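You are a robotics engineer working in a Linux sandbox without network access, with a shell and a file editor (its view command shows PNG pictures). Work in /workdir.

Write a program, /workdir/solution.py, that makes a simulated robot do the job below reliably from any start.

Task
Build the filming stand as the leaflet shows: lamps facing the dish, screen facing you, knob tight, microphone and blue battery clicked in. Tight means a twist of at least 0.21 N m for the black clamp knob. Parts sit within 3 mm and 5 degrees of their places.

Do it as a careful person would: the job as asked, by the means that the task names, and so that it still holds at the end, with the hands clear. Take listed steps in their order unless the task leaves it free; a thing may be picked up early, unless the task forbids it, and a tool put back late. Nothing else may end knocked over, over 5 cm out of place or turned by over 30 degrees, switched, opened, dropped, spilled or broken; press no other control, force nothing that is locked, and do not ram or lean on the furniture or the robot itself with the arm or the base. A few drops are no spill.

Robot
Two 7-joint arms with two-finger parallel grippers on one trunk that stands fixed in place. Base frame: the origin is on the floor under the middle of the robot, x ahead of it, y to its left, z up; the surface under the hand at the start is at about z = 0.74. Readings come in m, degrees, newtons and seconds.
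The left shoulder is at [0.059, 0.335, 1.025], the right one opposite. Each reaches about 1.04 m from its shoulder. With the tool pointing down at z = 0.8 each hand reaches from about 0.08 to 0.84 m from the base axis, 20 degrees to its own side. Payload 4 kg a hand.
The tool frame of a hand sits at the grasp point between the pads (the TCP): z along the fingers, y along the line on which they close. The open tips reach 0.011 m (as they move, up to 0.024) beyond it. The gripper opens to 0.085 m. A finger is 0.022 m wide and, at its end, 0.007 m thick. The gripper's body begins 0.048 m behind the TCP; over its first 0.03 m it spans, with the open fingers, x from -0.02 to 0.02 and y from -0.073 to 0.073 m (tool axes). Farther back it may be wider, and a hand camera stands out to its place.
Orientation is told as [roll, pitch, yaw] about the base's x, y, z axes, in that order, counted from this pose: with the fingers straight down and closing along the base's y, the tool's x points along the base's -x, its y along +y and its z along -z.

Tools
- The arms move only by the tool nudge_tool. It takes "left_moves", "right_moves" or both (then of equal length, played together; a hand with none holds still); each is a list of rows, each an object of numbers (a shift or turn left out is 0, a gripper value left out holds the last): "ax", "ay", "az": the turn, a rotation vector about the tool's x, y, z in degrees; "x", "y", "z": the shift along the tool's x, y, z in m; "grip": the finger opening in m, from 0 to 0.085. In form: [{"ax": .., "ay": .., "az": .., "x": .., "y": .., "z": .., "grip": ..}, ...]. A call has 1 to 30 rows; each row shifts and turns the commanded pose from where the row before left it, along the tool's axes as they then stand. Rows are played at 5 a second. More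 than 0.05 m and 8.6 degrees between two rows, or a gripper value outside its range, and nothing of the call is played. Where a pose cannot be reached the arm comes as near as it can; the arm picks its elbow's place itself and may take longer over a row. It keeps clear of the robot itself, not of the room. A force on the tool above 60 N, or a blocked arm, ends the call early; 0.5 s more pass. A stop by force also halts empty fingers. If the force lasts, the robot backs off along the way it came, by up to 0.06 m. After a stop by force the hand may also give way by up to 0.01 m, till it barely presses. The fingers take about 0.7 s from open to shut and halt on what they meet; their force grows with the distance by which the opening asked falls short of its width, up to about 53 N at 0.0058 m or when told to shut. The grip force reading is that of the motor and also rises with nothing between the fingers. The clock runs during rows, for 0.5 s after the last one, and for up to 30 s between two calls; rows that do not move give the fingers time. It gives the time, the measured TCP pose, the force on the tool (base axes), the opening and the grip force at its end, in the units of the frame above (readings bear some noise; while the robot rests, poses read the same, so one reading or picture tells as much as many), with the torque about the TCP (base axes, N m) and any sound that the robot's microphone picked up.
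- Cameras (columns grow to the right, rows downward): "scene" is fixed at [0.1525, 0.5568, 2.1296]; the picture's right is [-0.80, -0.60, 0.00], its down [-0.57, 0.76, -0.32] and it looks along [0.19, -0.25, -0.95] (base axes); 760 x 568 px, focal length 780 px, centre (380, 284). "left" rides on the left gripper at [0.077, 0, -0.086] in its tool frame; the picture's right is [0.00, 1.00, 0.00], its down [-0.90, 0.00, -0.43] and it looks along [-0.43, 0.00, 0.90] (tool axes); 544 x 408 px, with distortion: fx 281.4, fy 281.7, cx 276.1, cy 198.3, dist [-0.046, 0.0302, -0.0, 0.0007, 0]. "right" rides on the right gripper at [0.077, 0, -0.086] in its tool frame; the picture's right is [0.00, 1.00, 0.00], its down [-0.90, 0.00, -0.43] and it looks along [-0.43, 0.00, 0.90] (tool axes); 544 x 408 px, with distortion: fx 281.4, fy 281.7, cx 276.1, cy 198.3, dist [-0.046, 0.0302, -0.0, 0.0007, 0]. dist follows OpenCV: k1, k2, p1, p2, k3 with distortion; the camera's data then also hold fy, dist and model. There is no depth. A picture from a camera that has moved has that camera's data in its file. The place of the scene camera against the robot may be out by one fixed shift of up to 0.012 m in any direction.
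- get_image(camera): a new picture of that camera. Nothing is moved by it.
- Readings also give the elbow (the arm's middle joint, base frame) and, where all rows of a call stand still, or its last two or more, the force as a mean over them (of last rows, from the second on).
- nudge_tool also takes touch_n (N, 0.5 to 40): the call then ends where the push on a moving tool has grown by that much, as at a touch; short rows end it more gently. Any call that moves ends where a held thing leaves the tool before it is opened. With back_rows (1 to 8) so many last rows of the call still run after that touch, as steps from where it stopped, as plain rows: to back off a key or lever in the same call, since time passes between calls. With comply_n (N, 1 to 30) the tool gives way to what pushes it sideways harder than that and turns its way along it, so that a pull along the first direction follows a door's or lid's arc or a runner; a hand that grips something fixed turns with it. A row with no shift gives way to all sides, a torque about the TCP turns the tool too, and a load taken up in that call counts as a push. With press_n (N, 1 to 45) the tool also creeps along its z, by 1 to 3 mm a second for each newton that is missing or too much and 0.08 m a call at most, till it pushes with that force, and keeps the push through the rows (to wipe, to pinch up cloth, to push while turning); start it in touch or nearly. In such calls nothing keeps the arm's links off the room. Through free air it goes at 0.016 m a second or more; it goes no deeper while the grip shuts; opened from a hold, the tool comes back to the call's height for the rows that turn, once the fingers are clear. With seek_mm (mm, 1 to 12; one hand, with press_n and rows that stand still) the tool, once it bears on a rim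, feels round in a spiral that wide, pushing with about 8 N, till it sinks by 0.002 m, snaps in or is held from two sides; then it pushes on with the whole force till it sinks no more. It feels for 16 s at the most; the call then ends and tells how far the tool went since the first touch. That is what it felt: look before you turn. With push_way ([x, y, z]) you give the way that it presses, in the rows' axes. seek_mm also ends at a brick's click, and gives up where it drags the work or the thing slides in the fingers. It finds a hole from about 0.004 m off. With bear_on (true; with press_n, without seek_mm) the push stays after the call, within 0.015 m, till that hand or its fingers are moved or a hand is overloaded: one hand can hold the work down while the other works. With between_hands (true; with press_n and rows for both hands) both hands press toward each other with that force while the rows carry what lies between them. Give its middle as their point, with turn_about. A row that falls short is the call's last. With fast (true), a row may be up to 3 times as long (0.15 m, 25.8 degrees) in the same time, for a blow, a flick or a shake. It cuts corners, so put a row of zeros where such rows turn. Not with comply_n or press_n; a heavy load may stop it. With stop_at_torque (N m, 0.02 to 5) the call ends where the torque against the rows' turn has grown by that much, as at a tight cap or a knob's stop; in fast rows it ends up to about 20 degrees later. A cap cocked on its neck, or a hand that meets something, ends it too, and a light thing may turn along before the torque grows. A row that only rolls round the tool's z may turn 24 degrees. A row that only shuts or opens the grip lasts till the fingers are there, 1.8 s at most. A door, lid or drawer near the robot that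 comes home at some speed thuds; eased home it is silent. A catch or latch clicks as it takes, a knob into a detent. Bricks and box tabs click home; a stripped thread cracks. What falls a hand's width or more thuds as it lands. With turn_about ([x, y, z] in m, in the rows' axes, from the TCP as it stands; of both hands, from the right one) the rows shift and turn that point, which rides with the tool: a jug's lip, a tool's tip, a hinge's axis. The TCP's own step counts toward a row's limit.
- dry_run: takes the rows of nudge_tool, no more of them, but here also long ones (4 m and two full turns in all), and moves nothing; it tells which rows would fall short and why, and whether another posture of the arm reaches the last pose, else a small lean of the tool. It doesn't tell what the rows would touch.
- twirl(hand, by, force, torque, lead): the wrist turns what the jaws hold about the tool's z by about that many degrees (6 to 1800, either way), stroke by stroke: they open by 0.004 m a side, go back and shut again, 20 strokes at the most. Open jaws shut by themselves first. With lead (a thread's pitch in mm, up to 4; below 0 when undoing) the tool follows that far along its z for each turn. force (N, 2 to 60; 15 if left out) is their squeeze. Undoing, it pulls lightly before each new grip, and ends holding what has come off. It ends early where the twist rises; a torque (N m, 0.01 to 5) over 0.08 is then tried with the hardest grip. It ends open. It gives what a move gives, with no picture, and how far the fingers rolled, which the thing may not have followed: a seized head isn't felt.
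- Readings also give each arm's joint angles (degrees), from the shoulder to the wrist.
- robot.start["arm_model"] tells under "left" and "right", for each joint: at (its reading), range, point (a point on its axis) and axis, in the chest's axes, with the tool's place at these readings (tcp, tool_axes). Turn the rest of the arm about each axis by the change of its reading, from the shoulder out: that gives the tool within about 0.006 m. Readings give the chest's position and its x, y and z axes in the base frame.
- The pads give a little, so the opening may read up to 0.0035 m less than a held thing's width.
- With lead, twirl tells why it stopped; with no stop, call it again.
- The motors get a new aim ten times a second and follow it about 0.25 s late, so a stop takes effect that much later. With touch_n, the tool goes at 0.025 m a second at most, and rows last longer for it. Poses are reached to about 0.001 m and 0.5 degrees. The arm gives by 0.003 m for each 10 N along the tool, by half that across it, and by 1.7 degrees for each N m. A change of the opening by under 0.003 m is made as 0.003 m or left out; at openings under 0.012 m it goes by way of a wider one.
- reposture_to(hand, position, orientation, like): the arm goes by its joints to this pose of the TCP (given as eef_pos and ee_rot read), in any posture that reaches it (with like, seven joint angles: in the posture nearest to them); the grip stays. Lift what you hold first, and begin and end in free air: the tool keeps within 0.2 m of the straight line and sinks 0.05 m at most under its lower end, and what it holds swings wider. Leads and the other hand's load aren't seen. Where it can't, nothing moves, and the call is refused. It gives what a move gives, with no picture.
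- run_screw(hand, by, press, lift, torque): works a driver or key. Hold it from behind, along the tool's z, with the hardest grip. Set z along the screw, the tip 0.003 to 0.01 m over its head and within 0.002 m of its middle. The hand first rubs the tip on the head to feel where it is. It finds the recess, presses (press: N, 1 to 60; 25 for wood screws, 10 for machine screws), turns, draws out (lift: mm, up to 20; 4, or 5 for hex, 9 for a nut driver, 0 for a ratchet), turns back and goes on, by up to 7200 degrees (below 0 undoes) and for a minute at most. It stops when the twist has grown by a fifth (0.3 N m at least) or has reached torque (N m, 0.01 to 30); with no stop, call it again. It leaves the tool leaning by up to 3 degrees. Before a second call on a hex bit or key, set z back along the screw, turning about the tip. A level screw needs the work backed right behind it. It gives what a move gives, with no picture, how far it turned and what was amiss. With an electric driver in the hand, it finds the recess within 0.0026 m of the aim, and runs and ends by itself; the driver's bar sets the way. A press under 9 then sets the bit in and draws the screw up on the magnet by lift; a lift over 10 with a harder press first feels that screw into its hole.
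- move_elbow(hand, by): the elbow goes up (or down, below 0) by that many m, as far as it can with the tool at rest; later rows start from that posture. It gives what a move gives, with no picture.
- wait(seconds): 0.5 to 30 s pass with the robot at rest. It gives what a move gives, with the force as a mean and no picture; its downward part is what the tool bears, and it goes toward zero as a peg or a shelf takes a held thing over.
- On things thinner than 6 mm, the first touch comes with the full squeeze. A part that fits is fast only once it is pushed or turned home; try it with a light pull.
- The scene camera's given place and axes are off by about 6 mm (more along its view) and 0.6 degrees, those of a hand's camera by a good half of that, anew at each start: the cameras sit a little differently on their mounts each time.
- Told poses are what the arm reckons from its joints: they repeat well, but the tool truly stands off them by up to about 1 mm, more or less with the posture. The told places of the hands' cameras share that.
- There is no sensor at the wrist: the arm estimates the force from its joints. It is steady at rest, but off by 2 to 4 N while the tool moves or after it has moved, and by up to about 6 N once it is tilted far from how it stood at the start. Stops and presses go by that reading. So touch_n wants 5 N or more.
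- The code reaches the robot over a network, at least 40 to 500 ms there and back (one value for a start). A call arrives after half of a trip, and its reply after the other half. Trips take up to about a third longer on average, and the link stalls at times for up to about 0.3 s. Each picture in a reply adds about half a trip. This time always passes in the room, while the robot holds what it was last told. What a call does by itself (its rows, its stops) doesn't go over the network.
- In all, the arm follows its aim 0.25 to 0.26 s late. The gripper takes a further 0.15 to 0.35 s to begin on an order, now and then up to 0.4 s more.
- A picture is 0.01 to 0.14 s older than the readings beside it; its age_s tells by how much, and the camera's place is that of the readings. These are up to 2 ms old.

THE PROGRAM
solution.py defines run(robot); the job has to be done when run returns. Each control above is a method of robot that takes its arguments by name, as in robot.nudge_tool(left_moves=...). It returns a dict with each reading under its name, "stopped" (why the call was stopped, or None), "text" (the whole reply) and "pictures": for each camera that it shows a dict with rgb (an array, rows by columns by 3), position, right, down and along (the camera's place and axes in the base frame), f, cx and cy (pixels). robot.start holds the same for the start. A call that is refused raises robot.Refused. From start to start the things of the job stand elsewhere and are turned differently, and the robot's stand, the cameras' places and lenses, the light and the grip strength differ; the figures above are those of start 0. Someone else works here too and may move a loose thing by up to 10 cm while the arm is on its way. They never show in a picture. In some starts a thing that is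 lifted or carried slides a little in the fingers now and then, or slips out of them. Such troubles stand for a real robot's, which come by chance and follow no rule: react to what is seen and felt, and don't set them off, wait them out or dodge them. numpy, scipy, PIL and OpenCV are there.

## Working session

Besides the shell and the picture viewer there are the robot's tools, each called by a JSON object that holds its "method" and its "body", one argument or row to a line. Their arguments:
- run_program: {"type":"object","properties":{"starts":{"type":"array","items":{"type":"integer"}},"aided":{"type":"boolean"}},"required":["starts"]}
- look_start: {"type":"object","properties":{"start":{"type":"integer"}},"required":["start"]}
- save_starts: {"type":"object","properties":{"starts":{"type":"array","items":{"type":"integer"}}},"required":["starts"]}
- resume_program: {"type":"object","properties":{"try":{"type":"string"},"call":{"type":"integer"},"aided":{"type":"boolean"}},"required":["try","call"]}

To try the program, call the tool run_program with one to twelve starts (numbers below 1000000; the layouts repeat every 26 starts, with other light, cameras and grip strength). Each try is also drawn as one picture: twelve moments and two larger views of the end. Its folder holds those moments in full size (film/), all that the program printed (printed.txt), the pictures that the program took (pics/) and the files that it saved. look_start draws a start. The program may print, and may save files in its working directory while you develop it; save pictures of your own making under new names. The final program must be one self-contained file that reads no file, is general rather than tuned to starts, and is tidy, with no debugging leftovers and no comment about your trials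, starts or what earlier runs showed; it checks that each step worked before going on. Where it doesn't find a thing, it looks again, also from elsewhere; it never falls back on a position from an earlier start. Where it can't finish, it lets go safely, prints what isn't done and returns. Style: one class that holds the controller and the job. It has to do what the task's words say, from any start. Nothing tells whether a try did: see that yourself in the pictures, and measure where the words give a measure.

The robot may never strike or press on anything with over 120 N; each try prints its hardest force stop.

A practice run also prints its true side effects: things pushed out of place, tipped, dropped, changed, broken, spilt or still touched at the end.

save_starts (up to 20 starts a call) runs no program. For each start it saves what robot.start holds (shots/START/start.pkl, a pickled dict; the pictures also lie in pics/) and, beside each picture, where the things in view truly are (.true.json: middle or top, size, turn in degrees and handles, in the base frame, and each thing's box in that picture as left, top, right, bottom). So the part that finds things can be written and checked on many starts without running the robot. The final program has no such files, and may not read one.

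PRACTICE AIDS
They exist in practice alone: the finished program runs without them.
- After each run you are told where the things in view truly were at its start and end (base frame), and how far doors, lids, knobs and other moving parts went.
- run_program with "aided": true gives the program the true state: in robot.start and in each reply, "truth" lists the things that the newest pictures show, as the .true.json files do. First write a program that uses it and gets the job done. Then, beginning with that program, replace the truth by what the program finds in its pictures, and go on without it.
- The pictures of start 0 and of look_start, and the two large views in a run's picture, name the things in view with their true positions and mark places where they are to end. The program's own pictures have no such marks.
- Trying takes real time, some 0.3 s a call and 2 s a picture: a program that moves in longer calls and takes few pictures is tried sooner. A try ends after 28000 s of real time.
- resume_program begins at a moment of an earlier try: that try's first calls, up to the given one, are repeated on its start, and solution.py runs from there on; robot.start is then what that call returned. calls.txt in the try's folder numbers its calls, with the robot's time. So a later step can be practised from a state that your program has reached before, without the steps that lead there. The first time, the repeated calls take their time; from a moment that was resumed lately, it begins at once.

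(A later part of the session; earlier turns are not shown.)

```bash
cd /workdir && cat src/a_geometry.py src/b_parts.py
```

```text
"""Builds the filming stand of the leaflet with two arms and their hand cameras.

Every part has a small solid model.  The models are fitted to the edges and colours in the
pictures, grasps are planned against them, and each part is looked at again before it is
taken, while it is held and after it has been put in its place.
"""
import functools
import itertools
from types import SimpleNamespace as Record

import cv2
import numpy as np
from scipy.spatial.transform import Rotation

MM = 0.001
TABLE = 0.74
EX, EY, EZ = np.eye(3)


# ---------------------------------------------------------------------------------------------
# Poses are 4 x 4 matrices in metres; angles are in degrees unless a name says otherwise.
# ---------------------------------------------------------------------------------------------

def unit(v):
    v = np.asarray(v, float)
    return v / np.maximum(np.linalg.norm(v, axis=-1, keepdims=True), 1e-12)


def turn(axis, degrees):
    """Rotation matrix (or matrices) about an axis."""
    cross = np.cross(np.eye(3), unit(axis)[..., None, :])
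    angle = np.radians(np.asarray(degrees, float))[..., None, None]
    return np.eye(3) + np.sin(angle) * cross + (1 - np.cos(angle)) * cross @ cross


def pose(rotation=np.eye(3), position=(0, 0, 0)):
    rotation, position = np.asarray(rotation, float), np.asarray(position, float)
    out = np.zeros(np.broadcast_shapes(rotation.shape[:-2], position.shape[:-1]) + (4, 4))
    out[..., :3, :3], out[..., :3, 3], out[..., 3, 3] = rotation, position, 1
    return out


def at(x=0, y=0, z=0, yaw=0):
    """A pose given in millimetres."""
    return pose(turn(EZ, yaw), np.array([x, y, z]) * MM)


def inverse(t):
    r = np.swapaxes(t[..., :3, :3], -1, -2)
    return pose(r, -(r @ t[..., :3, 3:])[..., 0])


def apply(t, points):
    return np.asarray(points) @ np.swapaxes(t[..., :3, :3], -1, -2) + (t[:3, 3] if t.ndim == 2 else t[..., None, :3, 3])


def shifted(t, by):
    return pose(t[..., :3, :3], t[..., :3, 3] + by)


def twisted(t, change, about):
    """t after a turn about a point and a shift; change = rotation vector (radians) and shift."""
    r = Rotation.from_rotvec(change[:3]).as_matrix()
    return pose(r, about - r @ about + change[3:]) @ t


def rotation_vector(r):
    return Rotation.from_matrix(r).as_rotvec()


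def angle_of(r):
    return np.degrees(np.arccos(np.clip((np.trace(r[..., :3, :3], axis1=-2, axis2=-1) - 1) / 2, -1, 1)))


def angle_between(a, b):
    return np.degrees(np.arccos(np.clip(np.sum(unit(a) * unit(b), -1), -1, 1)))


def swing(a, b):
    """The shortest rotation that takes direction a to direction b."""
    axis = np.cross(a, b)
    if np.linalg.norm(axis) < 1e-9:
        axis = np.cross(a, np.eye(3)[np.argmin(np.abs(a))])
    return turn(axis, angle_between(a, b))


def heading(v):
    return np.degrees(np.arctan2(v[1], v[0]))


def wrapped(degrees):
    return (degrees + 180) % 360 - 180


# ---------------------------------------------------------------------------------------------
# Solid models: blocks less pockets, turned profiles and painted patches, given in millimetres.
# ---------------------------------------------------------------------------------------------

RIDGE, GROOVE, SMOOTH, PAINTED = range(4)
ANY_HUE = (0, 360)
PAINTS = {  # ranges of hue, saturation and value
    'black': (ANY_HUE, (0, 0.16), (0, 76)), 'slate': (ANY_HUE, (0, 0.08), (50, 112)),
    'graphite': (ANY_HUE, (0, 0.11), (62, 135)), 'grey': (ANY_HUE, (0, 0.07), (118, 195)),
    'steel': (ANY_HUE, (0, 0.14), (105, 235)), 'white': (ANY_HUE, (0, 0.16), (165, 256)),
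    'beige': ((31, 46), (0.17, 0.3), (150, 240)), 'cream': ((32, 56), (0.14, 0.5), (110, 256)),
    'red': ((-10, 8), (0.5, 1), (50, 256)), 'orange': ((13, 26), (0.6, 1), (90, 256)),
    'yellow': ((43, 58), (0.5, 1), (110, 256)), 'lime': ((70, 100), (0.3, 1), (90, 256)),
    'green': ((85, 160), (0.13, 0.55), (60, 230)), 'blue': ((205, 230), (0.38, 1), (85, 256)),
    'wood': ((20, 34), (0.3, 0.55), (70, 220)), 'navy': ((198, 240), (0.12, 0.8), (40, 180)),
}


def paint_table(hues, saturations, values):
    """For every tone, how well it goes with a paint (0 to 1)."""
    def inside(x, ends, soft):
        return np.exp(-0.5 * (np.maximum(np.abs(x - np.mean(ends)) - np.ptp(ends) / 2, 0) / soft) ** 2)

    hue, saturation, value = (np.indices((64, 32, 32)).reshape(3, -1) + 0.5) * [[360 / 64], [1 / 32], [8]]
    hue = np.mean(hues) + wrapped(hue - np.mean(hues))
    return inside(hue, hues, 4) * inside(saturation, saturations, 0.035) * inside(value, values, np.where(value > values[1], 0.15, 0.09) * value + 2)


PAINT_TABLES = np.array([paint_table(*ranges) for ranges in PAINTS.values()], np.float32)


def block(width, depth, bottom, top, x=0, y=0):
    return np.array([[x - width / 2, y - depth / 2, bottom], [x + width / 2, y + depth / 2, top]], float)


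def filled_cells(blocks, pockets):
    """Cuts space at every face and tells which cells are solid."""
    every = np.array(list(blocks) + list(pockets))
    cuts = [np.unique(every[:, :, a].round(6)) for a in range(3)]
    middles = np.stack(np.meshgrid(*[(c[1:] + c[:-1]) / 2 for c in cuts], indexing='ij'), -1)
    solid = np.zeros(middles.shape[:3], bool)
    for boxes, value in ((blocks, True), (pockets, False)):
        for low, high in boxes:
            solid[((middles > low) & (middles < high)).all(-1)] = value
    return cuts, solid


def cell_edges(cuts, solid):
    """Straight edges as (start, end, normal, other normal, kind)."""
    edges = []
    for a in range(3):
        b, c = (a + 1) % 3, (a + 2) % 3
        s = np.pad(solid, 1).transpose(b, c, a).astype(int)
        code = s[:-1, :-1] + 2 * s[1:, :-1] + 4 * s[:-1, 1:] + 8 * s[1:, 1:]
        for quadrant, kind in itertools.product(range(4), (RIDGE, GROOVE)):
            change = np.diff((code == (1 << quadrant if kind == RIDGE else 15 - (1 << quadrant))).astype(int))
            side = -1 if kind == RIDGE else 1
            normals = side * (2 * (quadrant & 1) - 1) * np.eye(3)[b], side * ((quadrant & 2) - 1) * np.eye(3)[c]
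            for (i, j, first), (_, _, last) in zip(np.argwhere(change > 0), np.argwhere(change < 0)):
                ends = np.zeros((2, 3))
                ends[:, b], ends[:, c], ends[:, a] = cuts[b][i], cuts[c][j], cuts[a][[first, last]]
                edges.append((*ends, *normals, kind))
    return edges


def merged_cells(cuts, solid):
    """Few boxes that together fill the solid cells."""
    left, boxes = solid.copy(), []
    while left.any():
        low = np.argwhere(left.transpose(2, 0, 1))[0][[1, 2, 0]]
        high = low + 1
        for a in range(3):
            while high[a] < solid.shape[a] and solid[tuple(map(slice, low, high + np.eye(3, dtype=int)[a]))].all():
                high[a] += 1
        left[tuple(map(slice, low, high))] = False
        boxes.append([[cuts[a][end[a]] for a in range(3)] for end in (low, high)])
    return boxes


def face_points(low, high, step):
    """Points and normals on the six faces of a box."""
    for a, side in itertools.product(range(3), (0, 1)):
        counts = np.maximum(((high - low) / step).round().astype(int), 1)
        ticks = [low[k] + (np.arange(counts[k]) + 0.5) / counts[k] * (high[k] - low[k]) for k in range(3)]
        ticks[a] = np.array([(low, high)[side][a]])
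        yield np.stack(np.meshgrid(*ticks), -1).reshape(-1, 3), (2 * side - 1) * np.eye(3)[a]


def lathe(profile, paints=None, x=0, y=0, cores=(), facets=36):
    """A turned body: (radius, height) from its bottom outward and up; cores are solid drums in it."""
    return Record(profile=np.array(profile, float), paints=paints, centre=np.array([x, y, 0.0]),
                  cores=cores, facets=facets)


def lathe_surface(body, paint, step):
    """Edges and painted surface points of a turned body."""
    edges, skin = [], []
    ring = lambda offset: turn(EZ, (np.arange(body.facets + 1) + offset) * 360 / body.facets)
    corner, middle = ring(0), ring(0.5)
    points = np.c_[body.profile[:, 0], np.zeros(len(body.profile)), body.profile[:, 1]]
    along = unit(np.diff(points, axis=0))
    normals = np.cross(EY, along)
    paints = body.paints or [paint] * len(along)
    for i, normal in enumerate(normals):
        a, b = points[i], points[i + 1]
        rows = max(int(round(np.linalg.norm(b - a) / step)), 1)
        for p in a + (np.arange(rows)[:, None] + 0.5) / rows * (b - a):
            count = max(int(2 * np.pi * p[0] / step), 3)
            around = turn(EZ, np.arange(count) * 360 / count)
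            skin.append((around @ p + body.centre, around @ normal, paints[i]))
        for k in range(body.facets):
            if normal[0] > 0.05:
                edges.append((corner[k + 1] @ a + body.centre, corner[k + 1] @ b + body.centre,
                              middle[k] @ normal, middle[k + 1] @ normal, SMOOTH))
            if i:
                bend = angle_between(normals[i - 1], normal)
                hollow = along[i] @ normals[i - 1] > 1e-6
                kind = (GROOVE if hollow else RIDGE) if bend > 38 else PAINTED if paints[i] != paints[i - 1] else SMOOTH
                if kind != SMOOTH or not hollow:
                    wide = a * [1 / np.cos(np.pi / body.facets), 1, 1]
                    edges.append((corner[k] @ wide + body.centre, corner[k + 1] @ wide + body.centre,
                                  middle[k] @ normals[i - 1], middle[k] @ normal, kind))
    return edges, skin


def patch(centre, across, up, paint, oval=False):
    """A flat painted mark; across and up are its half axes, and it faces along across x up."""
    return Record(centre=np.array(centre, float), across=np.array(across, float), up=np.array(up, float),
                  paint=paint, oval=oval)


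def patch_surface(mark, step):
    normal = unit(np.cross(mark.across, mark.up))
    angles = np.radians(np.arange(0, 361, 30) if mark.oval else np.arange(45, 406, 90))
    reach = 1.03 if mark.oval else np.sqrt(2)
    rim = mark.centre + reach * (np.cos(angles)[:, None] * mark.across + np.sin(angles)[:, None] * mark.up)
    counts = [max(int(2 * np.linalg.norm(half) / step), 5) for half in (mark.across, mark.up)]
    u, v = [g.reshape(-1, 1) for g in np.meshgrid(*[(np.arange(n) + 0.5) * 2 / n - 1 for n in counts])]
    points = (mark.centre + u * mark.across + v * mark.up)[(np.hypot(u, v)[:, 0] < 0.9) | (not mark.oval)]
    return [(a, b, normal, normal, PAINTED) for a, b in zip(rim, rim[1:])], [(points, normal, mark.paint)]


def under_patch(mark, points):
    offset = points - mark.centre
    u, v = offset @ mark.across / (mark.across @ mark.across), offset @ mark.up / (mark.up @ mark.up)
    return (np.abs(offset @ unit(np.cross(mark.across, mark.up))) < 1.5) & (np.maximum(abs(u), abs(v)) < 1.15)


def drum_boxes(radius, bottom, top, x=0, y=0):
    """Four boxes whose union is the octagon round a drum."""
    half = np.array([radius, radius * np.tan(np.pi / 8), (top - bottom) / 2]) * MM
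    return [(at(x, y, (top + bottom) / 2, yaw), half) for yaw in (0, 45, 90, 135)]


def box_set(boxes):
    """Boxes as arrays of poses and half sizes."""
    return Record(poses=np.array([b[0] for b in boxes]).reshape(-1, 4, 4),
                  halves=np.array([b[1] for b in boxes]).reshape(-1, 3))


def as_box(ends):
    return at(*np.mean(ends, axis=0)), (np.array(ends[1]) - ends[0]) / 2 * MM


def within(points, boxes):
    inside = np.zeros(len(points), bool)
    for low, high in boxes:
        inside |= ((points > low) & (points < high)).all(1)
    return inside


def lit_sides(middles, normal, other, kind, blocks, rims_above):
    """For each edge the way onto its brighter side, where that is known: a rim outshines its pocket."""
    lit = np.zeros_like(middles)
    for a, b in ((normal, other), (other, normal)):
        rim = within(middles + 0.3 * (b - a), blocks) & ~within(middles + 0.3 * (a - b), blocks)
        rim |= (a[:, 2] > 0.9) & (middles[:, 2] > rims_above)
        lit[rim & (kind == RIDGE)] = -b[rim & (kind == RIDGE)]
    return lit


def make_shape(paint, blocks=(), pockets=(), lathes=(), patches=(), step=2.5, floor=0, folds=1, reversible=False):
    """A solid model.  Boards have a floor; folds and reversible tell how it can be turned and look the same."""
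    edges, skin, solids = [], [], []
    if len(blocks):
        cuts, solid = filled_cells(blocks, pockets)
        edges += cell_edges(cuts, solid)
        solids = merged_cells(cuts, solid)
        for low, high in blocks:
            for points, normal in face_points(low, high, 1.5 * step):
                bare = ~within(points + 0.1 * normal, blocks)
                for mark in patches:
                    bare &= ~under_patch(mark, points)
                hole = within(points - 0.1 * normal, pockets)
                skin.append((points[bare & ~hole], normal, paint))
    for body in lathes:
        more_edges, more_skin = lathe_surface(body, paint, 1.5 * step)
        edges, skin = edges + more_edges, skin + more_skin
    for mark in patches:
        more_edges, more_skin = patch_surface(mark, 1.5 * step)
        edges, skin = edges + more_edges, skin + more_skin
    skin = [s for s in skin if s[2] and len(s[0])]
    start, end, normal, other, kind = map(np.array, zip(*edges))
    lengths = np.linalg.norm(end - start, axis=1)
    counts = np.maximum((lengths / step).round().astype(int), 1)
    line = np.repeat(np.arange(len(counts)), counts)
    share = np.concatenate([(np.arange(n) + 0.5) / n for n in counts])
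    drums = [(*core, *body.centre[:2]) for body in lathes for core in body.cores]
    corners = np.vstack([start, end]) * MM
    middle = (corners.min(0) + corners.max(0)) / 2
    turns = turn(EZ, np.arange(folds) * 360 / folds)
    turns = np.concatenate([turns, turn(EY, 180) @ turns]) if reversible else turns
    paints = np.concatenate([[list(PAINTS).index(s[2])] * len(s[0]) for s in skin])
    tones = PAINT_TABLES[np.unique(paints)].max(0).reshape(-1, 32)
    shaded = np.maximum(tones, tones[:, np.minimum(np.arange(32) * 1.25, 31).astype(int)]).ravel()
    return Record(
        tones=shaded, symmetries=pose(turns, middle - turns @ middle), folds=folds, reversible=reversible, floor=floor * MM,
        paint=paint, lines=np.stack([start, end], 1) * MM, line=line, share=share,
        points=(start[line] + share[:, None] * (end - start)[line]) * MM, tangents=unit(end - start)[line],
        normals=np.stack([normal, other])[:, line], kinds=kind[line], lengths=(lengths / counts)[line] * MM,
        lit=lit_sides((start + end) / 2, normal, other, kind, blocks, floor + 1 if floor else np.inf)[line],
        skin=np.vstack([s[0] for s in skin]) * MM,
        skin_normals=np.vstack([np.broadcast_to(s[1], s[0].shape) for s in skin]),
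        skin_paints=paints,
        handles=box_set([as_box(b) for b in blocks]), solids=box_set([as_box(b) for b in solids]),
        drums=np.array(drums).reshape(-1, 5) * MM,
        hull=box_set([as_box(b) for b in blocks] + [b for d in drums for b in drum_boxes(*d)]),
        corners=np.unique(corners.round(6), axis=0), middle=middle,
        radius=np.linalg.norm(corners - middle, axis=1).max())


def placed(boxes, t):
    return Record(poses=t @ boxes.poses, halves=boxes.halves)


def some(boxes, which):
    return Record(poses=boxes.poses[which], halves=boxes.halves[which])


def joined(sets):
    sets = list(sets) + [box_set([])]
    return Record(poses=np.concatenate([s.poses for s in sets]), halves=np.concatenate([s.halves for s in sets]))


def box_entries(boxes, eye, points, slack):
    """For each point, the share of the way from the eye at which the line of sight first enters a box."""
    if not len(boxes.poses) or not len(points):
        return np.full(len(points), np.inf)
    rotations, halves = boxes.poses[:, :3, :3], boxes.halves[..., None] - slack
    origin = np.swapaxes((eye - boxes.poses[:, None, :3, 3]) @ rotations, 1, 2)
    rays = np.swapaxes(rotations, 1, 2) @ (points - eye).T
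    rays = np.where(np.abs(rays) < 1e-9, 1e-9, rays)
    spread, centre = np.abs(halves / rays), -origin / rays
    enter, leave = (centre - spread).max(1), (centre + spread).min(1)
    return np.where((enter < leave) & (leave > 0), enter, np.inf).min(0)


def boxes_hold(boxes, points, slack=0):
    """Whether each point lies in one of the boxes."""
    return (np.abs((points - boxes.poses[:, None, :3, 3]) @ boxes.poses[:, :3, :3]) < boxes.halves[:, None] - slack).all(-1).any(0)


def boxes_hide(boxes, eye, points, slack=0.4 * MM):
    """Whether boxes stand between the eye and each point."""
    return box_entries(boxes, eye, points, slack) < 1


def drums_hide(drums, eye, points, slack=0.4 * MM):
    """Whether upright drums (radius, bottom, top, x, y) stand between the eye and each point."""
    hidden = np.zeros(len(points), bool)
    rays = points - eye
    rise = np.where(np.abs(rays[:, 2]) < 1e-9, 1e-9, rays[:, 2])
    for radius, bottom, top, x, y in drums:
        origin = eye[:2] - (x, y)
        a, b = np.sum(rays[:, :2] ** 2, 1) + 1e-15, rays[:, :2] @ origin
        root = np.sqrt(np.maximum(b * b - a * (origin @ origin - (radius - slack) ** 2), 0))
        low, high = (bottom + slack - eye[2]) / rise, (top - slack - eye[2]) / rise
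        enter = np.maximum((-b - root) / a, np.minimum(low, high))
        leave = np.minimum((-b + root) / a, np.maximum(low, high))
        hidden |= (enter < leave) & (enter < 1) & (leave > 0)
    return hidden


def shape_hides(shape, t, eye, points):
    back = inverse(t)
    eye, points = apply(back, eye), apply(back, points)
    return boxes_hide(shape.solids, eye, points) | drums_hide(shape.drums, eye, points)


def box_gaps(moving, frames, fixed, beyond=0.03):
    """Least gap between a set of boxes, put at each of the frames, and a fixed set (below 0: overlap)."""
    frames = np.reshape(frames, (-1, 4, 4))
    gaps = np.full(len(frames), beyond)
    if not len(fixed.poses) or not len(moving.poses):
        return gaps
    reach, everything = np.linalg.norm(moving.halves, axis=1), fixed
    spans = np.einsum('nij,nj->ni', np.abs(fixed.poses[:, :3, :3]), fixed.halves)
    for first in range(0, len(frames), 100):
        poses = frames[first:first + 100, None] @ moving.poses
        centres, extent = poses[..., :3, 3].reshape(-1, 3), np.tile(reach + beyond, len(poses))[:, None]
        about = ((everything.poses[:, :3, 3] + spans > (centres - extent).min(0))
                 & (everything.poses[:, :3, 3] - spans < (centres + extent).max(0))).all(1)
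        if not about.any():
            continue
        fixed = Record(poses=everything.poses[about], halves=everything.halves[about])
        local = (centres[None] - fixed.poses[:, None, :3, 3]) @ fixed.poses[:, :3, :3]
        apart = np.linalg.norm(np.maximum(np.abs(local) - fixed.halves[:, None], 0), axis=-1)
        j, f, i = np.nonzero(apart.reshape(len(apart), len(poses), -1) < reach + beyond)
        offset = local.reshape(len(apart), len(poses), -1, 3)[j, f, i]
        r = np.swapaxes(fixed.poses[j, :3, :3], 1, 2) @ poses[f, i, :3, :3]
        a, b, size = fixed.halves[j], moving.halves[i], np.abs(r)
        gap = np.maximum((np.abs(offset) - a - np.einsum('nij,nj->ni', size, b)).max(1, initial=-1),
                         (np.abs(np.einsum('nij,ni->nj', r, offset)) - b - np.einsum('nij,ni->nj', size, a)).max(1, initial=-1))
        near = np.nonzero(gap < beyond)[0]
        offset, r, a, b, size, gap = offset[near], r[near], a[near], b[near], size[near], gap[near]
        for p, q in itertools.product(range(3), repeat=2):
            p1, p2, q1, q2 = (p + 1) % 3, (p + 2) % 3, (q + 1) % 3, (q + 2) % 3
            length = np.hypot(r[:, p1, q], r[:, p2, q])
            span = (np.abs(offset[:, p2] * r[:, p1, q] - offset[:, p1] * r[:, p2, q])
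                    - a[:, p1] * size[:, p2, q] - a[:, p2] * size[:, p1, q]
                    - b[:, q1] * size[:, p, q2] - b[:, q2] * size[:, p, q1])
            gap = np.where(length > 0.05, np.maximum(gap, span / np.maximum(length, 0.05)), gap)
        np.minimum.at(gaps, first + f[near], gap)
    return gaps


# ---------------------------------------------------------------------------------------------
# The kit.  Each shape stands on its origin as it does in the finished stand, its front toward -y.
# ---------------------------------------------------------------------------------------------

def board(paint, width, depth, top, sockets, lathes=()):
    """A plate with sockets given as (x, y, inner width, inner depth, wall, height)."""
    walls = [block(w + 2 * wall, d + 2 * wall, top, height, x, y) for x, y, w, d, wall, height in sockets]
    holes = [block(w, d, top, height + 1, x, y) for x, y, w, d, _, height in sockets]
    return make_shape(paint, [block(width, depth, 0, top)] + walls, holes, lathes, step=4, floor=top)


def brick(paint, width, depth, height):
    return make_shape(paint, [block(width, depth, 0, height)], step=2 if height < 50 else 3,
                      folds=4 if width == depth else 2, reversible=True)


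def easel(width, height):
    """A printed sheet of any colours, with the room that its stand takes up behind it."""
    shape = make_shape('white', [block(width, 4, 0, height)], step=5)
    shape.tones = np.ones_like(shape.tones)
    shape.solids = shape.hull = box_set([as_box(block(width + 4, 100, -2, height, 0, 47.9))])
    return shape


ROUND = 24


SHAPES = {
    'base': board('slate', 244, 200, 13.8, [
        (0, 70, 20.5, 20.5, 4.85, 65), (0, 26, 111.2, 5, 3.8, 29), (-78, 72, 61.2, 9.9, 3.8, 35),
        (78, 72, 57.1, 20.9, 3.8, 35), (-100, -30, 15, 15, 4.75, 40), (100, -30, 15, 15, 4.75, 40)],
        [lathe([(26, 15), (26, 19), (22.45, 19), (22.45, 15)], y=-30)]),
    'grey tray': board('grey', 317.7, 317.7, 10, [
        (-105, 115, 22, 22, 4.8, 35), (-20, 115, 16.2, 16.2, 4.8, 30), (40, 115, 16.2, 16.2, 4.8, 30),
        (115, 115, 58, 22.2, 4.8, 22), (-75, 35, 112, 6, 4.8, 21), (80, 35, 62.2, 11.4, 4.8, 25)]),
    'beige tray': board('beige', 317.7, 317.7, 10, [
        (-100, 110, 50, 6, 4.8, 25), (-10, 110, 50, 6, 4.8, 25), (90, 110, 8, 8, 4.8, 25), (-100, 30, 32, 14, 4.8, 20),
        (-10, 30, 32, 14, 4.8, 20), (90, 30, 26, 12, 4.8, 20), (90, -40, 27, 27, 4.8, 20)]),
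    'leaflet': easel(421, 297),
    'card': brick('white', 110, 4, 80),
    'dish': make_shape('green', lathes=[lathe([(0, 0), (21, 0), (28, 5), (31, 12), (33, 26), (30, 26), (28, 13), (20, 5), (0, 4)],
                                              cores=[(22, 0, 5), (30, 5, 12), (33, 12, 26)])], step=3, folds=ROUND),
    'monitor': make_shape('navy', [block(60, 9, 0, 115)], step=3, patches=[
        patch((0, -4.5, 68.6), (18, 0, 0), (0, 0, 18), 'lime', True), patch((0, -4.5, 20), (5.3, 0, 0), (0, 0, 5.3), 'red', True)]),
    'power bank': brick('white', 56, 20, 85),
    'stalk': brick('steel', 14, 14, 90),
    'head': make_shape('graphite', [block(56, 36, 0, 50)],
                       [block(49.1, 5.1, 4.5, 51, 0, -12.65), block(41, 8, 7, 51, 0, -15), block(31.1, 13, 28, 51, 0, 5),
                        block(15, 15, -1, 20, 0, 3)], patches=[patch((0, -10.1, 28), (22, 0, 0), (0, 0, 20), 'cream')], step=2),
    'diffuser': brick('white', 48, 4, 62),
    'yellow battery': brick('yellow', 30, 12, 40),
    'column': make_shape('steel', [block(20, 20, 0, 170)], lathes=[lathe([(4, 170), (4, 186), (0, 186)], cores=[(4, 170, 186)])], step=3, folds=4),
    'boom': make_shape('red', [block(34, 77, 0, 32, 0, 54.5), block(21.7, 58.7, 16.5, 31.3, 0, -13.35), block(66, 49.6, 0, 31, 0, -67.5)],
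                       [block(57.7, 41.8, 13.2, 33, 0, -67.5), block(29.4, 29.4, -1, 33, 0, -67.5), block(9.8, 9.8, -1, 33, 0, 32.5),
                        block(20.6, 20.6, -1, 24, 0, 32.5), block(6.9, 6.9, 16, 33, 0, 80.3)]),
    'knob': make_shape('black', lathes=[lathe([(0, 0), (9, 0), (9, 6), (15.3, 6), (15.3, 20), (4.25, 20), (4.25, 17)],
                                              cores=[(9, 0, 6), (15.3, 6, 20)])], step=2, folds=ROUND),
    'microphone': make_shape('black', lathes=[lathe(
        [(0, 0), (1.8, 0), (3, 2.8), (3, 14), (8.9, 14), (8.9, 40), (9, 56), (6.9, 59), (0, 60)],
        ['steel'] * 3 + ['black'] * 2 + ['steel'] * 3, cores=[(3, 0, 14), (9, 14, 59)])], step=2, folds=ROUND),
    'camera': make_shape('black', [block(56, 40, 12, 47)], [block(24.8, 11, 25, 48)], [lathe([(0, 0), (12, 0), (12, 12)], cores=[(12, 0, 12)])],
                         [patch((s * 20, s * 12, 47.3), (3.4, 0, 0), (0, 3.4, 0), 'red', True) for s in (-1, 1)], step=2, folds=2),
    'windshield': make_shape('orange', lathes=[lathe(
        [(9.5, 12), (9.5, 0), (16, 0), (16, 24.5), (15, 28.6), (12.2, 32.3), (8, 35), (3.3, 36.3), (0, 36.5)],
        cores=[(16, 0, 26), (12.5, 26, 32), (7, 32, 35.5)])], step=2, folds=ROUND),
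    'blue battery': brick('blue', 24, 10, 34),
}
SHAPES['base'].handles = some(SHAPES['base'].handles, [1])  # it is moved by the column's socket
```

```bash
cd /workdir && cat src/c_vision.py src/d_arm.py
```

```text
# ---------------------------------------------------------------------------------------------
# Pictures, and fitting the models to their edges.
# ---------------------------------------------------------------------------------------------

def camera_pose(picture):
    axes = np.stack([picture['right'], picture['down'], picture['along']], 1)
    return pose(Rotation.from_matrix(axes).as_matrix(), picture['position'])


def oriented_distances(image):
    """For each of eight edge directions, every pixel's distance to such an edge, in eighths of a pixel."""
    smooth = np.log(cv2.GaussianBlur(image, (0, 0), 0.7) + 45)
    dx, dy = cv2.Sobel(smooth, -1, 1, 0), cv2.Sobel(smooth, -1, 0, 1)
    channel = np.argmax(dx * dx + dy * dy, -1)[..., None]
    dx, dy = [np.take_along_axis(d, channel, -1)[..., 0] for d in (dx, dy)]
    edges = cv2.Canny((dx * 1000).astype(np.int16), (dy * 1000).astype(np.int16), 90, 170, L2gradient=True) > 0
    direction = np.arctan2(dx, -dy) * 8 / np.pi
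    near = [edges & (np.abs((direction - k + 4) % 8 - 4) < 1) for k in range(8)]
    return np.stack([np.minimum(8 * cv2.distanceTransform((~mask).astype(np.uint8), cv2.DIST_L2, 5), 255) for mask in near]).astype(np.uint8)


def colour_tones(image):
    """Every pixel's hue, saturation and value as one index, with the table's wood brought to a set brightness."""
    hue, _, value = cv2.split(cv2.cvtColor(image, cv2.COLOR_RGB2HSV))
    saturation = (value - image.min(-1)) / (value + 15)
    wood = value[(hue > 20) & (hue < 34) & (saturation > 0.31) & (saturation < 0.46)]
    gain = np.clip(150 / np.median(wood), 0.75, 1.25) if len(wood) > 3000 else 1
    levels = [(hue * 64 / 360).astype(int) % 64, (saturation * 32).astype(int), np.minimum(value * gain / 8, 31).astype(int)]
    return np.ravel_multi_index(levels, (64, 32, 32)).astype(np.uint16)


CELL = 4


def cell_rays(view):
    """For each cell of a few pixels, the point at unit depth that it looks at."""
    pixels = (np.indices(view.size[::-1] // CELL)[::-1].transpose(1, 2, 0) + 0.5) * CELL
    matrix = np.array([[view.focal[0], 0, view.centre[0]], [0, view.focal[1], view.centre[1]], [0, 0, 1]])
    flat = cv2.undistortPoints(pixels.reshape(-1, 1, 2), matrix, view.dist).reshape(pixels.shape)
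    return apply(view.camera, np.dstack([flat, np.ones(flat.shape[:2])]))


def blind_depths(view):
    """For each cell, the depth at which a hand blocks the sight."""
    rays = cell_rays(view)
    shares = box_entries(view.blinds, view.camera[:3, 3], rays.reshape(-1, 3), -1 * MM)
    return shares.reshape(rays.shape[:2]).astype(np.float32)


def make_view(picture, hand, tool, blinds, correction=np.eye(4)):
    """A picture with its camera; `told` is the camera's place as the robot gives it, blinds are the hands."""
    image = cv2.GaussianBlur(np.ascontiguousarray(picture['rgb']).astype(np.float32), (0, 0), 0.6)
    told = camera_pose(picture)
    view = Record(image=image, told=told, camera=told @ correction, hand=hand, tool=tool, blinds=blinds,
                  focal=np.array([picture['f'], picture.get('fy', picture['f'])]),
                  centre=np.array([picture['cx'], picture['cy']]) - 0.5,
                  dist=np.array(picture.get('dist', [0] * 5), float), size=np.array(image.shape[1::-1]),
                  distances=oriented_distances(image), tones=colour_tones(image))
    view.blind_depths = blind_depths(view)
    return view


def project(view, points):
    """Pixels of points, and their depths."""
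    local = (points - view.camera[:3, 3]) @ view.camera[:3, :3]
    depth = local[..., 2]
    x, y = np.moveaxis(np.clip(local[..., :2] / np.maximum(depth, 1e-3)[..., None], -2, 2), -1, 0)
    k1, k2, p1, p2, k3 = view.dist
    r2 = x * x + y * y
    gain = 1 + r2 * (k1 + r2 * (k2 + r2 * k3))
    bent = np.stack([x * gain + 2 * p1 * x * y + p2 * (r2 + 2 * x * x),
                     y * gain + 2 * p2 * x * y + p1 * (r2 + 2 * y * y)], -1)
    return bent * view.focal + view.centre, depth


def in_picture(view, pixels, depth, border=3):
    return (depth > 0.02) & ((pixels > border) & (pixels < view.size - 1 - border)).all(-1)


def sampled(image, pixels):
    """Values of an image at an (n, m, 2) array of pixels."""
    pixels = pixels.astype(np.float32)
    return cv2.remap(image, pixels[..., 0], pixels[..., 1], cv2.INTER_LINEAR, borderMode=cv2.BORDER_REPLICATE)


def facing_weights(shape, eye):
    """How well each edge sample should show from an eye (or eyes) given in the shape's frame."""
    sight = unit(eye[..., None, :] - shape.points)
    a, b = np.sum(sight * shape.normals[0], -1), np.sum(sight * shape.normals[1], -1)
    high, low = np.maximum(a, b), np.minimum(a, b)
    ridge = np.where(high > 0.03, np.where(np.abs(low) < 0.1, 0.5, 1.0), 0)
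    return np.choose(shape.kinds, [ridge, 0.3 * (low > 0.15), 1.0 * (high * low < 0), 1.0 * (low > 0.15)])


def hidden(view, points, others):
    """Whether the hand or other things, given as (shape, pose), hide each point."""
    eye = view.camera[:3, 3]
    out = boxes_hide(view.blinds, eye, points, 0)
    if len(points):
        middle = points.mean(0)
        way, spread = middle - eye, np.linalg.norm(points - middle, axis=1).max()
        for shape, t in others:
            offset = apply(t, shape.middle) - eye
            nearest = np.clip(offset @ way / (way @ way), 0, 1) * way
            if np.linalg.norm(offset - nearest) < shape.radius + spread:
                out |= shape_hides(shape, t, eye, points)
    return out


def visible_edges(view, shape, t, others=()):
    """Indices and weights of the edge samples that a view shows."""
    eye = view.camera[:3, 3]
    weights = facing_weights(shape, apply(inverse(t), eye))
    index = np.nonzero(weights)[0]
    points = apply(t, shape.points[index])
    keep = in_picture(view, *project(view, points))
    index, points = index[keep], points[keep]
    index = index[~hidden(view, points, [(shape, t), *others])]
    return index, weights[index]


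def edge_frames(view, points, tangents):
    """Pixels of edge points, the edge's direction and normal there, and pixels per metre along it."""
    pixels = project(view, points)[0]
    step = project(view, points + tangents * 1e-4)[0] - pixels
    along = unit(step)
    return pixels, along, along[..., ::-1] * (-1, 1), np.linalg.norm(step, axis=-1) / 1e-4


def edge_offsets(view, pixels, along, normal, reach, rising):
    """Distance along the normal to the likeliest edge in the picture, and how distinct that is (0 to 1)."""
    steps = np.arange(-np.ceil(reach) - 1.5, np.ceil(reach) + 1.6, 0.5)
    line = pixels[:, None] + steps[:, None] * normal[:, None]
    profile = sum(sampled(view.image, line + side * along[:, None]) for side in (-1.2, 0, 1.2)) / 3
    change = profile[:, 2:] - profile[:, :-2]
    slope = np.linalg.norm(change, axis=-1) * np.where(change.sum(-1) * rising[:, None] < 0, 0.1, 1)
    level = profile[:, 1:-1].mean(-1)
    before, here, after = slope[:, :-2], slope[:, 1:-1], slope[:, 2:]
    contrast = (here / (0.05 * level[:, 1:-1] + 3.5)) ** 2
    strength = np.where((here >= before) & (here > after), contrast / (1 + contrast), 0)
    places = steps[2:-2] + 0.25 * (before - after) / np.minimum(before - 2 * here + after, -1e-6)
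    best = np.argmax(strength * (1 + 0.1 * np.log1p(contrast)) / (1 + (places / reach * 1.5) ** 2), axis=1)
    rows = np.arange(len(best))
    return np.where(strength[rows, best] > 0, places[rows, best], reach), strength[rows, best]


def direction_bins(along):
    return np.round(np.arctan2(along[..., 1], along[..., 0]) * 8 / np.pi).astype(int) % 8


def closeness(spread):
    """A table that turns stored edge distances into scores."""
    return np.exp(-0.5 * (np.arange(256) / 8 / spread) ** 2).astype(np.float32)


def picture_shift(view, shape, t, seen, reach):
    """The shift in the picture that lays the seen edge samples best on its edges."""
    index, weights = [a[::len(a) // 300 + 1] for a in seen]
    pixels, along, _, scale = edge_frames(view, apply(t, shape.points[index]), shape.tangents[index] @ t[:3, :3].T)
    shifts = np.array(list(itertools.product(range(-reach, reach + 1), repeat=2)))
    x, y = np.clip(pixels.round().astype(int) + shifts[:, None], 0, view.size - 1).transpose(2, 0, 1)
    scores = closeness(1.2)[view.distances[direction_bins(along), y, x]] @ (weights * scale * shape.lengths[index])
    return shifts[np.argmax(scores * (1 - 0.05 * np.sum(shifts ** 2, 1) / reach ** 2))]


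def edge_terms(view, shape, t, seen, reach, shift=(0, 0)):
    """For the seen edge samples: world points, gradient of their offset, offset, distinctness and length."""
    index, weights = seen
    points = apply(t, shape.points[index])
    pixels, along, normal, scale = edge_frames(view, points, shape.tangents[index] @ t[:3, :3].T)
    gradient = np.sum((project(view, points + np.eye(3)[:, None] * 1e-5)[0] - pixels) * normal, -1).T / 1e-5
    rising = np.sum(gradient * (shape.lit[index] @ t[:3, :3].T), 1)
    offsets, strength = edge_offsets(view, pixels + shift, along, normal, reach, rising)
    lengths = weights * scale * shape.lengths[index]
    return Record(points=points, gradient=gradient, offsets=offsets + normal @ shift, strength=strength, lengths=lengths,
                  weights=np.minimum(lengths / 4, 1) * strength / (1 + (offsets / (0.3 * reach)) ** 2) ** 2)


def motion_rows(terms, about):
    return np.hstack([np.cross(terms.points - about, terms.gradient), terms.gradient])


def spreads(tilt, yaw, across, height, axes=np.eye(3)):
    """The weight matrix of a belief about a pose, from its spreads in degrees and millimetres."""
    frame = np.kron(np.eye(2), axes)
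    return frame @ np.diag(np.r_[np.radians([tilt, tilt, yaw]), np.array([across, across, height]) * MM] ** -2) @ frame.T


STANDING = spreads(0.02, 10, 20, 0.02)
FREE = spreads(10, 10, 10, 10)
VIEW_ERROR = spreads(0.03, 0.03, 0.35, 0.35)


def view_equations(rows, camera_rows, terms):
    """Normal equations of one view, allowing for the small error in its camera's place."""
    weighted = np.hstack([rows, camera_rows]).T * np.concatenate([e.weights for e in terms])
    matrix, vector = weighted @ np.hstack([rows, camera_rows]), weighted @ np.concatenate([e.offsets for e in terms])
    gain = matrix[:-6, -6:] @ np.linalg.inv(matrix[-6:, -6:] + VIEW_ERROR)
    return matrix[:-6, :-6] - gain @ matrix[-6:, :-6], vector[:-6] - gain @ vector[-6:]


def fitted(shape, t, views, others=(), belief=FREE, slide=0, reaches=(4, 3, 3, 2, 2), about=None):
    """The pose near t that lays the shape's edges on those in the views; it may first slide by some pixels."""
    about, moved = apply(t, shape.middle) if about is None else about, np.zeros(6)
    for k, reach in enumerate(reaches):
        if k % 3 == 0:
            seen = [visible_edges(view, shape, t, others) for view in views]
        matrix, vector = belief.copy(), -belief @ moved
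        for view, edges in zip(views, seen):
            if len(edges[0]) > 5:
                shift = picture_shift(view, shape, t, edges, slide) if slide and not k else (0, 0)
                terms = edge_terms(view, shape, t, edges, reach, shift)
                more = view_equations(motion_rows(terms, about), motion_rows(terms, view.camera[:3, 3]), [terms])
                matrix, vector = matrix + more[0], vector + more[1]
        change = np.linalg.solve(matrix, vector)
        t, about, moved = twisted(t, change, about), about + change[3:], moved + change
    return t


def calibrate(views, things, mounts, others=(), slides=(12, 6, 3, 0, 0, 0, 0)):
    """Adjusts the corrections of the cameras' mounts together with the poses of things that stand on the table."""
    beliefs = [STANDING] * len(things) + [spreads(0.7, 0.7, 5, 5)] * len(mounts)
    size, hands = 6 * len(beliefs), list(mounts)
    for slide in slides:
        matrix, vector = np.zeros((size, size)), np.zeros(size)
        for k, belief in enumerate(beliefs):
            matrix[6 * k:6 * k + 6, 6 * k:6 * k + 6] = belief
        for k, hand in enumerate(hands, len(things)):
            vector[6 * k:6 * k + 6] = -beliefs[k] @ np.r_[rotation_vector(mounts[hand][:3, :3]), mounts[hand][:3, 3]]
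        for view in views:
            view.camera = view.told @ mounts[view.hand]
            rows, camera_rows, terms, slot = [], [], [], 6 * (len(things) + hands.index(view.hand))
            for k, thing in enumerate(things):
                seen = visible_edges(view, thing.shape, thing.pose, others)
                if len(seen[0]) > 80:
                    shift = picture_shift(view, thing.shape, thing.pose, seen, slide) if slide else (0, 0)
                    terms.append(edge_terms(view, thing.shape, thing.pose, seen, 3 if slide else 2, shift))
                    camera_rows.append(-motion_rows(terms[-1], view.camera[:3, 3]) @ np.kron(np.eye(2), view.camera[:3, :3]))
                    rows.append(np.zeros((len(seen[0]), size)))
                    rows[-1][:, 6 * k:6 * k + 6] = motion_rows(terms[-1], thing.pose[:3, 3])
                    rows[-1][:, slot:slot + 6] = camera_rows[-1]
            if terms:
                more = view_equations(np.vstack(rows), np.vstack(camera_rows), terms)
                matrix, vector = matrix + more[0], vector + more[1]
        changes = np.linalg.solve(matrix, vector).reshape(-1, 6)
        for thing, change in zip(things, changes):
            thing.pose = twisted(thing.pose, change, thing.pose[:3, 3])
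        for hand, change in zip(hands, changes[len(things):]):
            mounts[hand] = mounts[hand] @ twisted(np.eye(4), change, np.zeros(3))
    for view in views:
        view.camera = view.told @ mounts[view.hand]


def edge_match(shape, t, views, others=()):
    """The length in pixels of the shape's edges that the views should show, and of those that they do show."""
    due = found = 0
    for view in views:
        seen = visible_edges(view, shape, t, others)
        if len(seen[0]):
            terms = edge_terms(view, shape, t, seen, 2)
            due += terms.lengths.sum()
            found += terms.lengths @ (terms.strength * np.exp(-0.5 * (terms.offsets / 0.8) ** 2))
    return due, found


# ---------------------------------------------------------------------------------------------
# The hand's shape and the arm's kinematics.
# ---------------------------------------------------------------------------------------------

OPEN = 0.085
DOWN = np.diag([-1.0, 1.0, -1.0])
MOUNT = pose(np.stack([EY, turn(EY, -25.5) @ -EX, turn(EY, -25.5) @ EZ], 1), (0.077, 0, -0.086))


def tip_reach(opening):
    """How far the fingertips stand beyond the TCP at an opening."""
    return 0.011 - 0.044 + np.sqrt(0.0575 ** 2 - (np.asarray(opening) / 2 - 0.0055) ** 2)


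def bar(start, end, width, thickness):
    """A box between two points of the tool's y-z plane (millimetres)."""
    start, end = np.array([0, *start]) * MM, np.array([0, *end]) * MM
    return pose(swing(EZ, unit(end - start)), (start + end) / 2), np.array([width * MM, thickness * MM, np.linalg.norm(end - start)]) / 2


def finger_boxes(opening):
    """The two finger ends in the tool frame."""
    gap, tip = opening / MM / 2, tip_reach(opening) / MM
    pads = [block(22, 7, tip - 37.5, tip, 0, side * (gap + 3.5)) for side in (-1, 1)]
    backs = [block(17, 7, tip - 40, tip - 6, 0, side * (gap + 10)) for side in (-1, 1)]
    return box_set([as_box(b) for b in pads + backs])


def link_boxes(opening):
    """The fingers' links and the palm in the tool frame."""
    gap, tip = opening / MM / 2, tip_reach(opening) / MM
    crank = [np.interp(gap, (0, 20, 42.5), values) for values in ((58, 64, 66), (-66, -80, -96))]
    boxes = [as_box(block(38, 44, -70, -48)), as_box(block(38, 88, -100, -66))]
    for side in np.array([(-1, 1), (1, 1)]):
        boxes += [bar(side * (gap + 8, tip - 41), side * (13, -84), 38, 13),
                  bar(side * (gap + 6, tip - 42), side * (gap + 33, tip - 51), 28, 14),
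                  bar(side * (gap + 28, tip - 48), side * crank, 22, 14)]
    return box_set(boxes)


WRIST = box_set([as_box(block(76, 76, -160, -97)), as_box(block(88, 88, -355, -160)), as_box(block(22, 34, -124, -81, -44)),
                 as_box(block(36, 96, -180, -143, 50)), as_box(block(36, 10, -128, -102, 54)),
                 (MOUNT @ at(z=-14), np.array([14, 14, 14]) * MM)])


def hand_boxes(opening):
    return joined([finger_boxes(opening), link_boxes(opening), WRIST])


def make_arm(model, chest):
    """The joints of an arm in the base frame, from the robot's own description of it."""
    return Record(zero=np.array(model['at']), limits=np.array(model['range']).T,
                  points=apply(chest, model['point']), axes=unit(model['axis']) @ chest[:3, :3].T,
                  tool=chest @ pose(Rotation.from_matrix(np.transpose(model['tool_axes'])).as_matrix(), model['tcp']))


def forward(arm, joints):
    """Tool poses, joint points and joint axes for an (n, 7) array of joint angles."""
    steps = turn(arm.axes, joints - arm.zero)
    r, p = np.eye(3), np.zeros((len(joints), 3))
    points, axes = [], []
    for k in range(7):
        points.append(r @ arm.points[k] + p)
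        r = r @ steps[:, k]
        axes.append(r @ arm.axes[k])
        p = points[-1] - r @ arm.points[k]
    return pose(r, p) @ arm.tool, np.stack(points, 1), np.stack(axes, 1)


def joint_step(arm, joints, wanted):
    """The smallest change of the joints toward a tool pose, and what was amiss before it."""
    (now,), (points,), (axes,) = forward(arm, joints[None])
    error = np.r_[wanted[:3, 3] - now[:3, 3], rotation_vector(wanted[:3, :3] @ now[:3, :3].T)]
    jacobian = np.hstack([np.cross(axes, now[:3, 3] - points), axes]).T
    step = jacobian.T @ np.linalg.solve(jacobian @ jacobian.T + 1e-4 * np.eye(6), error)
    return joints + np.degrees(step), np.abs(error).max()


def followed(arm, joints, poses):
    """The joint angles that the arm would take along the poses, or None if it would fall short."""
    track = [joints]
    low = np.minimum(arm.limits[0] + (5, 5, 5, 14, 5, 3, 5), joints - 0.5)
    high = np.maximum(arm.limits[1] - (5, 5, 5, 3, 5, 3, 5), joints + 0.5)
    for t in poses:
        for _ in range(4):
            joints, amiss = joint_step(arm, joints, t)
            if amiss < 0.004:
                break
        if amiss > 0.004 or (joints < low).any() or (joints > high).any() or np.abs(joints - track[-1]).max() > 45:
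            return None
        track.append(joints)
    return np.array(track[1:])


def limb_frames(arm, joints):
    """Frames in the middle of the upper arm and the forearm, with z along them."""
    points = forward(arm, joints)[1]
    start, end = points[:, [1, 3]].reshape(-1, 3), points[:, [3, 5]].reshape(-1, 3)
    along = unit(end - start)
    across = unit(np.cross(along, (0.01, 0.02, 1)))
    return pose(np.stack([across, np.cross(along, across), along], -1), (start + end) / 2).reshape(-1, 2, 4, 4)


LIMBS = [box_set([as_box(block(100, 100, -length / 2, length / 2))]) for length in (500, 400)]


def strain(arm, tools):
    """How awkward tool poses are for an arm with its elbow up: about 0 if easy, infinite if out of reach."""
    shoulder = arm.points[1]
    upper, fore, hand = np.linalg.norm(np.diff([*arm.points[[1, 3, 5]], arm.tool[:3, 3]], axis=0), axis=1)
    offset = tools[..., :3, 3] - hand * tools[..., :3, 2] - shoulder
    reach, way = np.linalg.norm(offset, axis=-1), unit(offset)
    along = (upper ** 2 - fore ** 2 + reach ** 2) / (2 * reach)
    elbow = along[..., None] * way + np.sqrt(np.maximum(upper ** 2 - along ** 2, 0))[..., None] * unit(EZ - way * way[..., 2:])
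    bend = angle_between(offset - elbow, tools[..., :3, 2])
    cost = (np.maximum(reach - 0.66, 0) / 0.04) ** 2 + (np.maximum(0.36 - reach, 0) / 0.06) ** 2
    lean = np.degrees(np.arcsin(np.clip(np.sum(unit(offset * (1, 1, 0)) * elbow, -1) / upper, -1, 1)))
    forearm = ((offset - elbow)[..., None, :] @ tools[..., :3, :2])[..., 0, :]
    roll = np.abs(np.degrees(np.arctan2(forearm[..., 1], forearm[..., 0])))
    cost += (np.maximum(bend - 95, 0) / 12) ** 2 + (np.maximum(32 - bend, 0) / 12) ** 2
    cost += (np.maximum(15 - lean, 0) / 6) ** 2 + (np.maximum(roll - 152, 0) / 14) ** 2
    feasible = (reach < 0.72) & (reach > 0.27) & (bend < 112) & (lean > 0) & (offset[..., 0] > 0)
    return np.where(feasible, cost, np.inf)


def elbow_swivel(arm, joints):
    """By how many degrees the elbow is swung away from its highest place."""
    shoulder, elbow, wrist = forward(arm, joints[None])[1][0, [1, 3, 5]]
    return angle_between(np.cross(wrist - shoulder, elbow - shoulder), np.cross(wrist - shoulder, EZ))


def straight_way(start, end, step=0.045, turn_step=8.2, long_way=False):
    """Tool poses on the straight way to `end`: z swings the short way round while the tool rolls about it."""
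    tilt = swing(start[:3, 2], end[:3, 2])
    roll = heading(((tilt @ start[:3, :3]).T @ end[:3, :3])[:, 0])
    roll -= 360 * np.sign(roll) * long_way
    shift = end[:3, 3] - start[:3, 3]
    count = int(np.ceil(max(np.linalg.norm(shift) / step, np.hypot(angle_of(tilt), roll) / turn_step, 1e-6)))
    shares = np.arange(1, count + 1) / count
    tilts = Rotation.from_rotvec(shares[:, None] * rotation_vector(tilt)).as_matrix()
    return pose(tilts @ start[:3, :3] @ turn(EZ, shares * roll), start[:3, 3] + shares[:, None] * shift)


def rows_along(start, poses):
    """The rows for nudge_tool that take the tool through the poses."""
    steps = inverse(np.concatenate([start[None], poses[:-1]])) @ poses
    values = np.hstack([steps[:, :3, 3], np.degrees(rotation_vector(steps[:, :3, :3]))])
    return [dict(zip(('x', 'y', 'z', 'ax', 'ay', 'az'), map(float, row))) for row in values]


LIFTS = sorted(itertools.product((0, 0.03, 0.07, 0.12, 0.17, 0.23), repeat=2), key=lambda pair: sum(pair) + 0.3 * max(pair))


def plan_route(arm, joints, start, goal, body, obstacles, margin=0.02):
    """A way up, across and down for the hand's boxes: its corners and the joint angles at its end, or None."""
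    def clear(poses, least):
        return box_gaps(body, poses, obstacles).min() >= least

    @functools.cache
    def corner(end, lift):
        foot = (start, goal)[end]
        inward = unit((arm.points[1] - foot[:3, 3]) * (1, 1, 0))
        tops = shifted(foot, lift * EZ + np.array([0, 0.3, 0.6, 1])[:, None] * lift * inward)
        top = tops[np.argmin(strain(arm, tops) + (0, 1, 2, 3))]
        least = min(box_gaps(body, foot, obstacles)[0] - 2 * MM, 6 * MM)
        free = clear(top, margin) and clear(straight_way(foot, top, 0.02), least)
        return top if free and (not lift or np.isfinite(strain(arm, top))) else None

    for long_way in (False, True):
        misses = 0
        for rise, fall in LIFTS:
            up, over = corner(0, rise), corner(1, fall)
            if up is None or over is None or not clear(straight_way(up, over, 0.025, 8, long_way), margin - 3 * MM):
                continue
            legs = [(start, up, False), (up, over, long_way), (over, goal, False)]
            poses = np.concatenate([straight_way(a, b, 0.05, 15, far) for a, b, far in legs])
            track = followed(arm, joints, poses)
            if track is not None:
                limbs = limb_frames(arm, track)
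                if all(box_gaps(LIMBS[k], limbs[:, k], obstacles).min() > 0.01 for k in (0, 1)):
                    return Record(legs=legs, joints=track[-1])
            misses += 1
            if misses == 2:
                break
    return None


def tool_rotation(yaw, pitch=0, roll=0):
    return turn(EZ, yaw) @ turn(EY, pitch) @ turn(EX, roll) @ DOWN


SIGHT = turn(EY, -12) @ EZ
STANCES = tool_rotation(*np.array(list(itertools.product(range(0, 360, 15), range(-55, 40, 15), (-25, -12, 0, 12, 25)))).T)


def viewpoints(target, distance):
    """Tool poses from which the hand's camera sees a point well clear of the fingers."""
    return pose(STANCES, target - STANCES @ (distance * SIGHT + MOUNT[:3, 3]))
```

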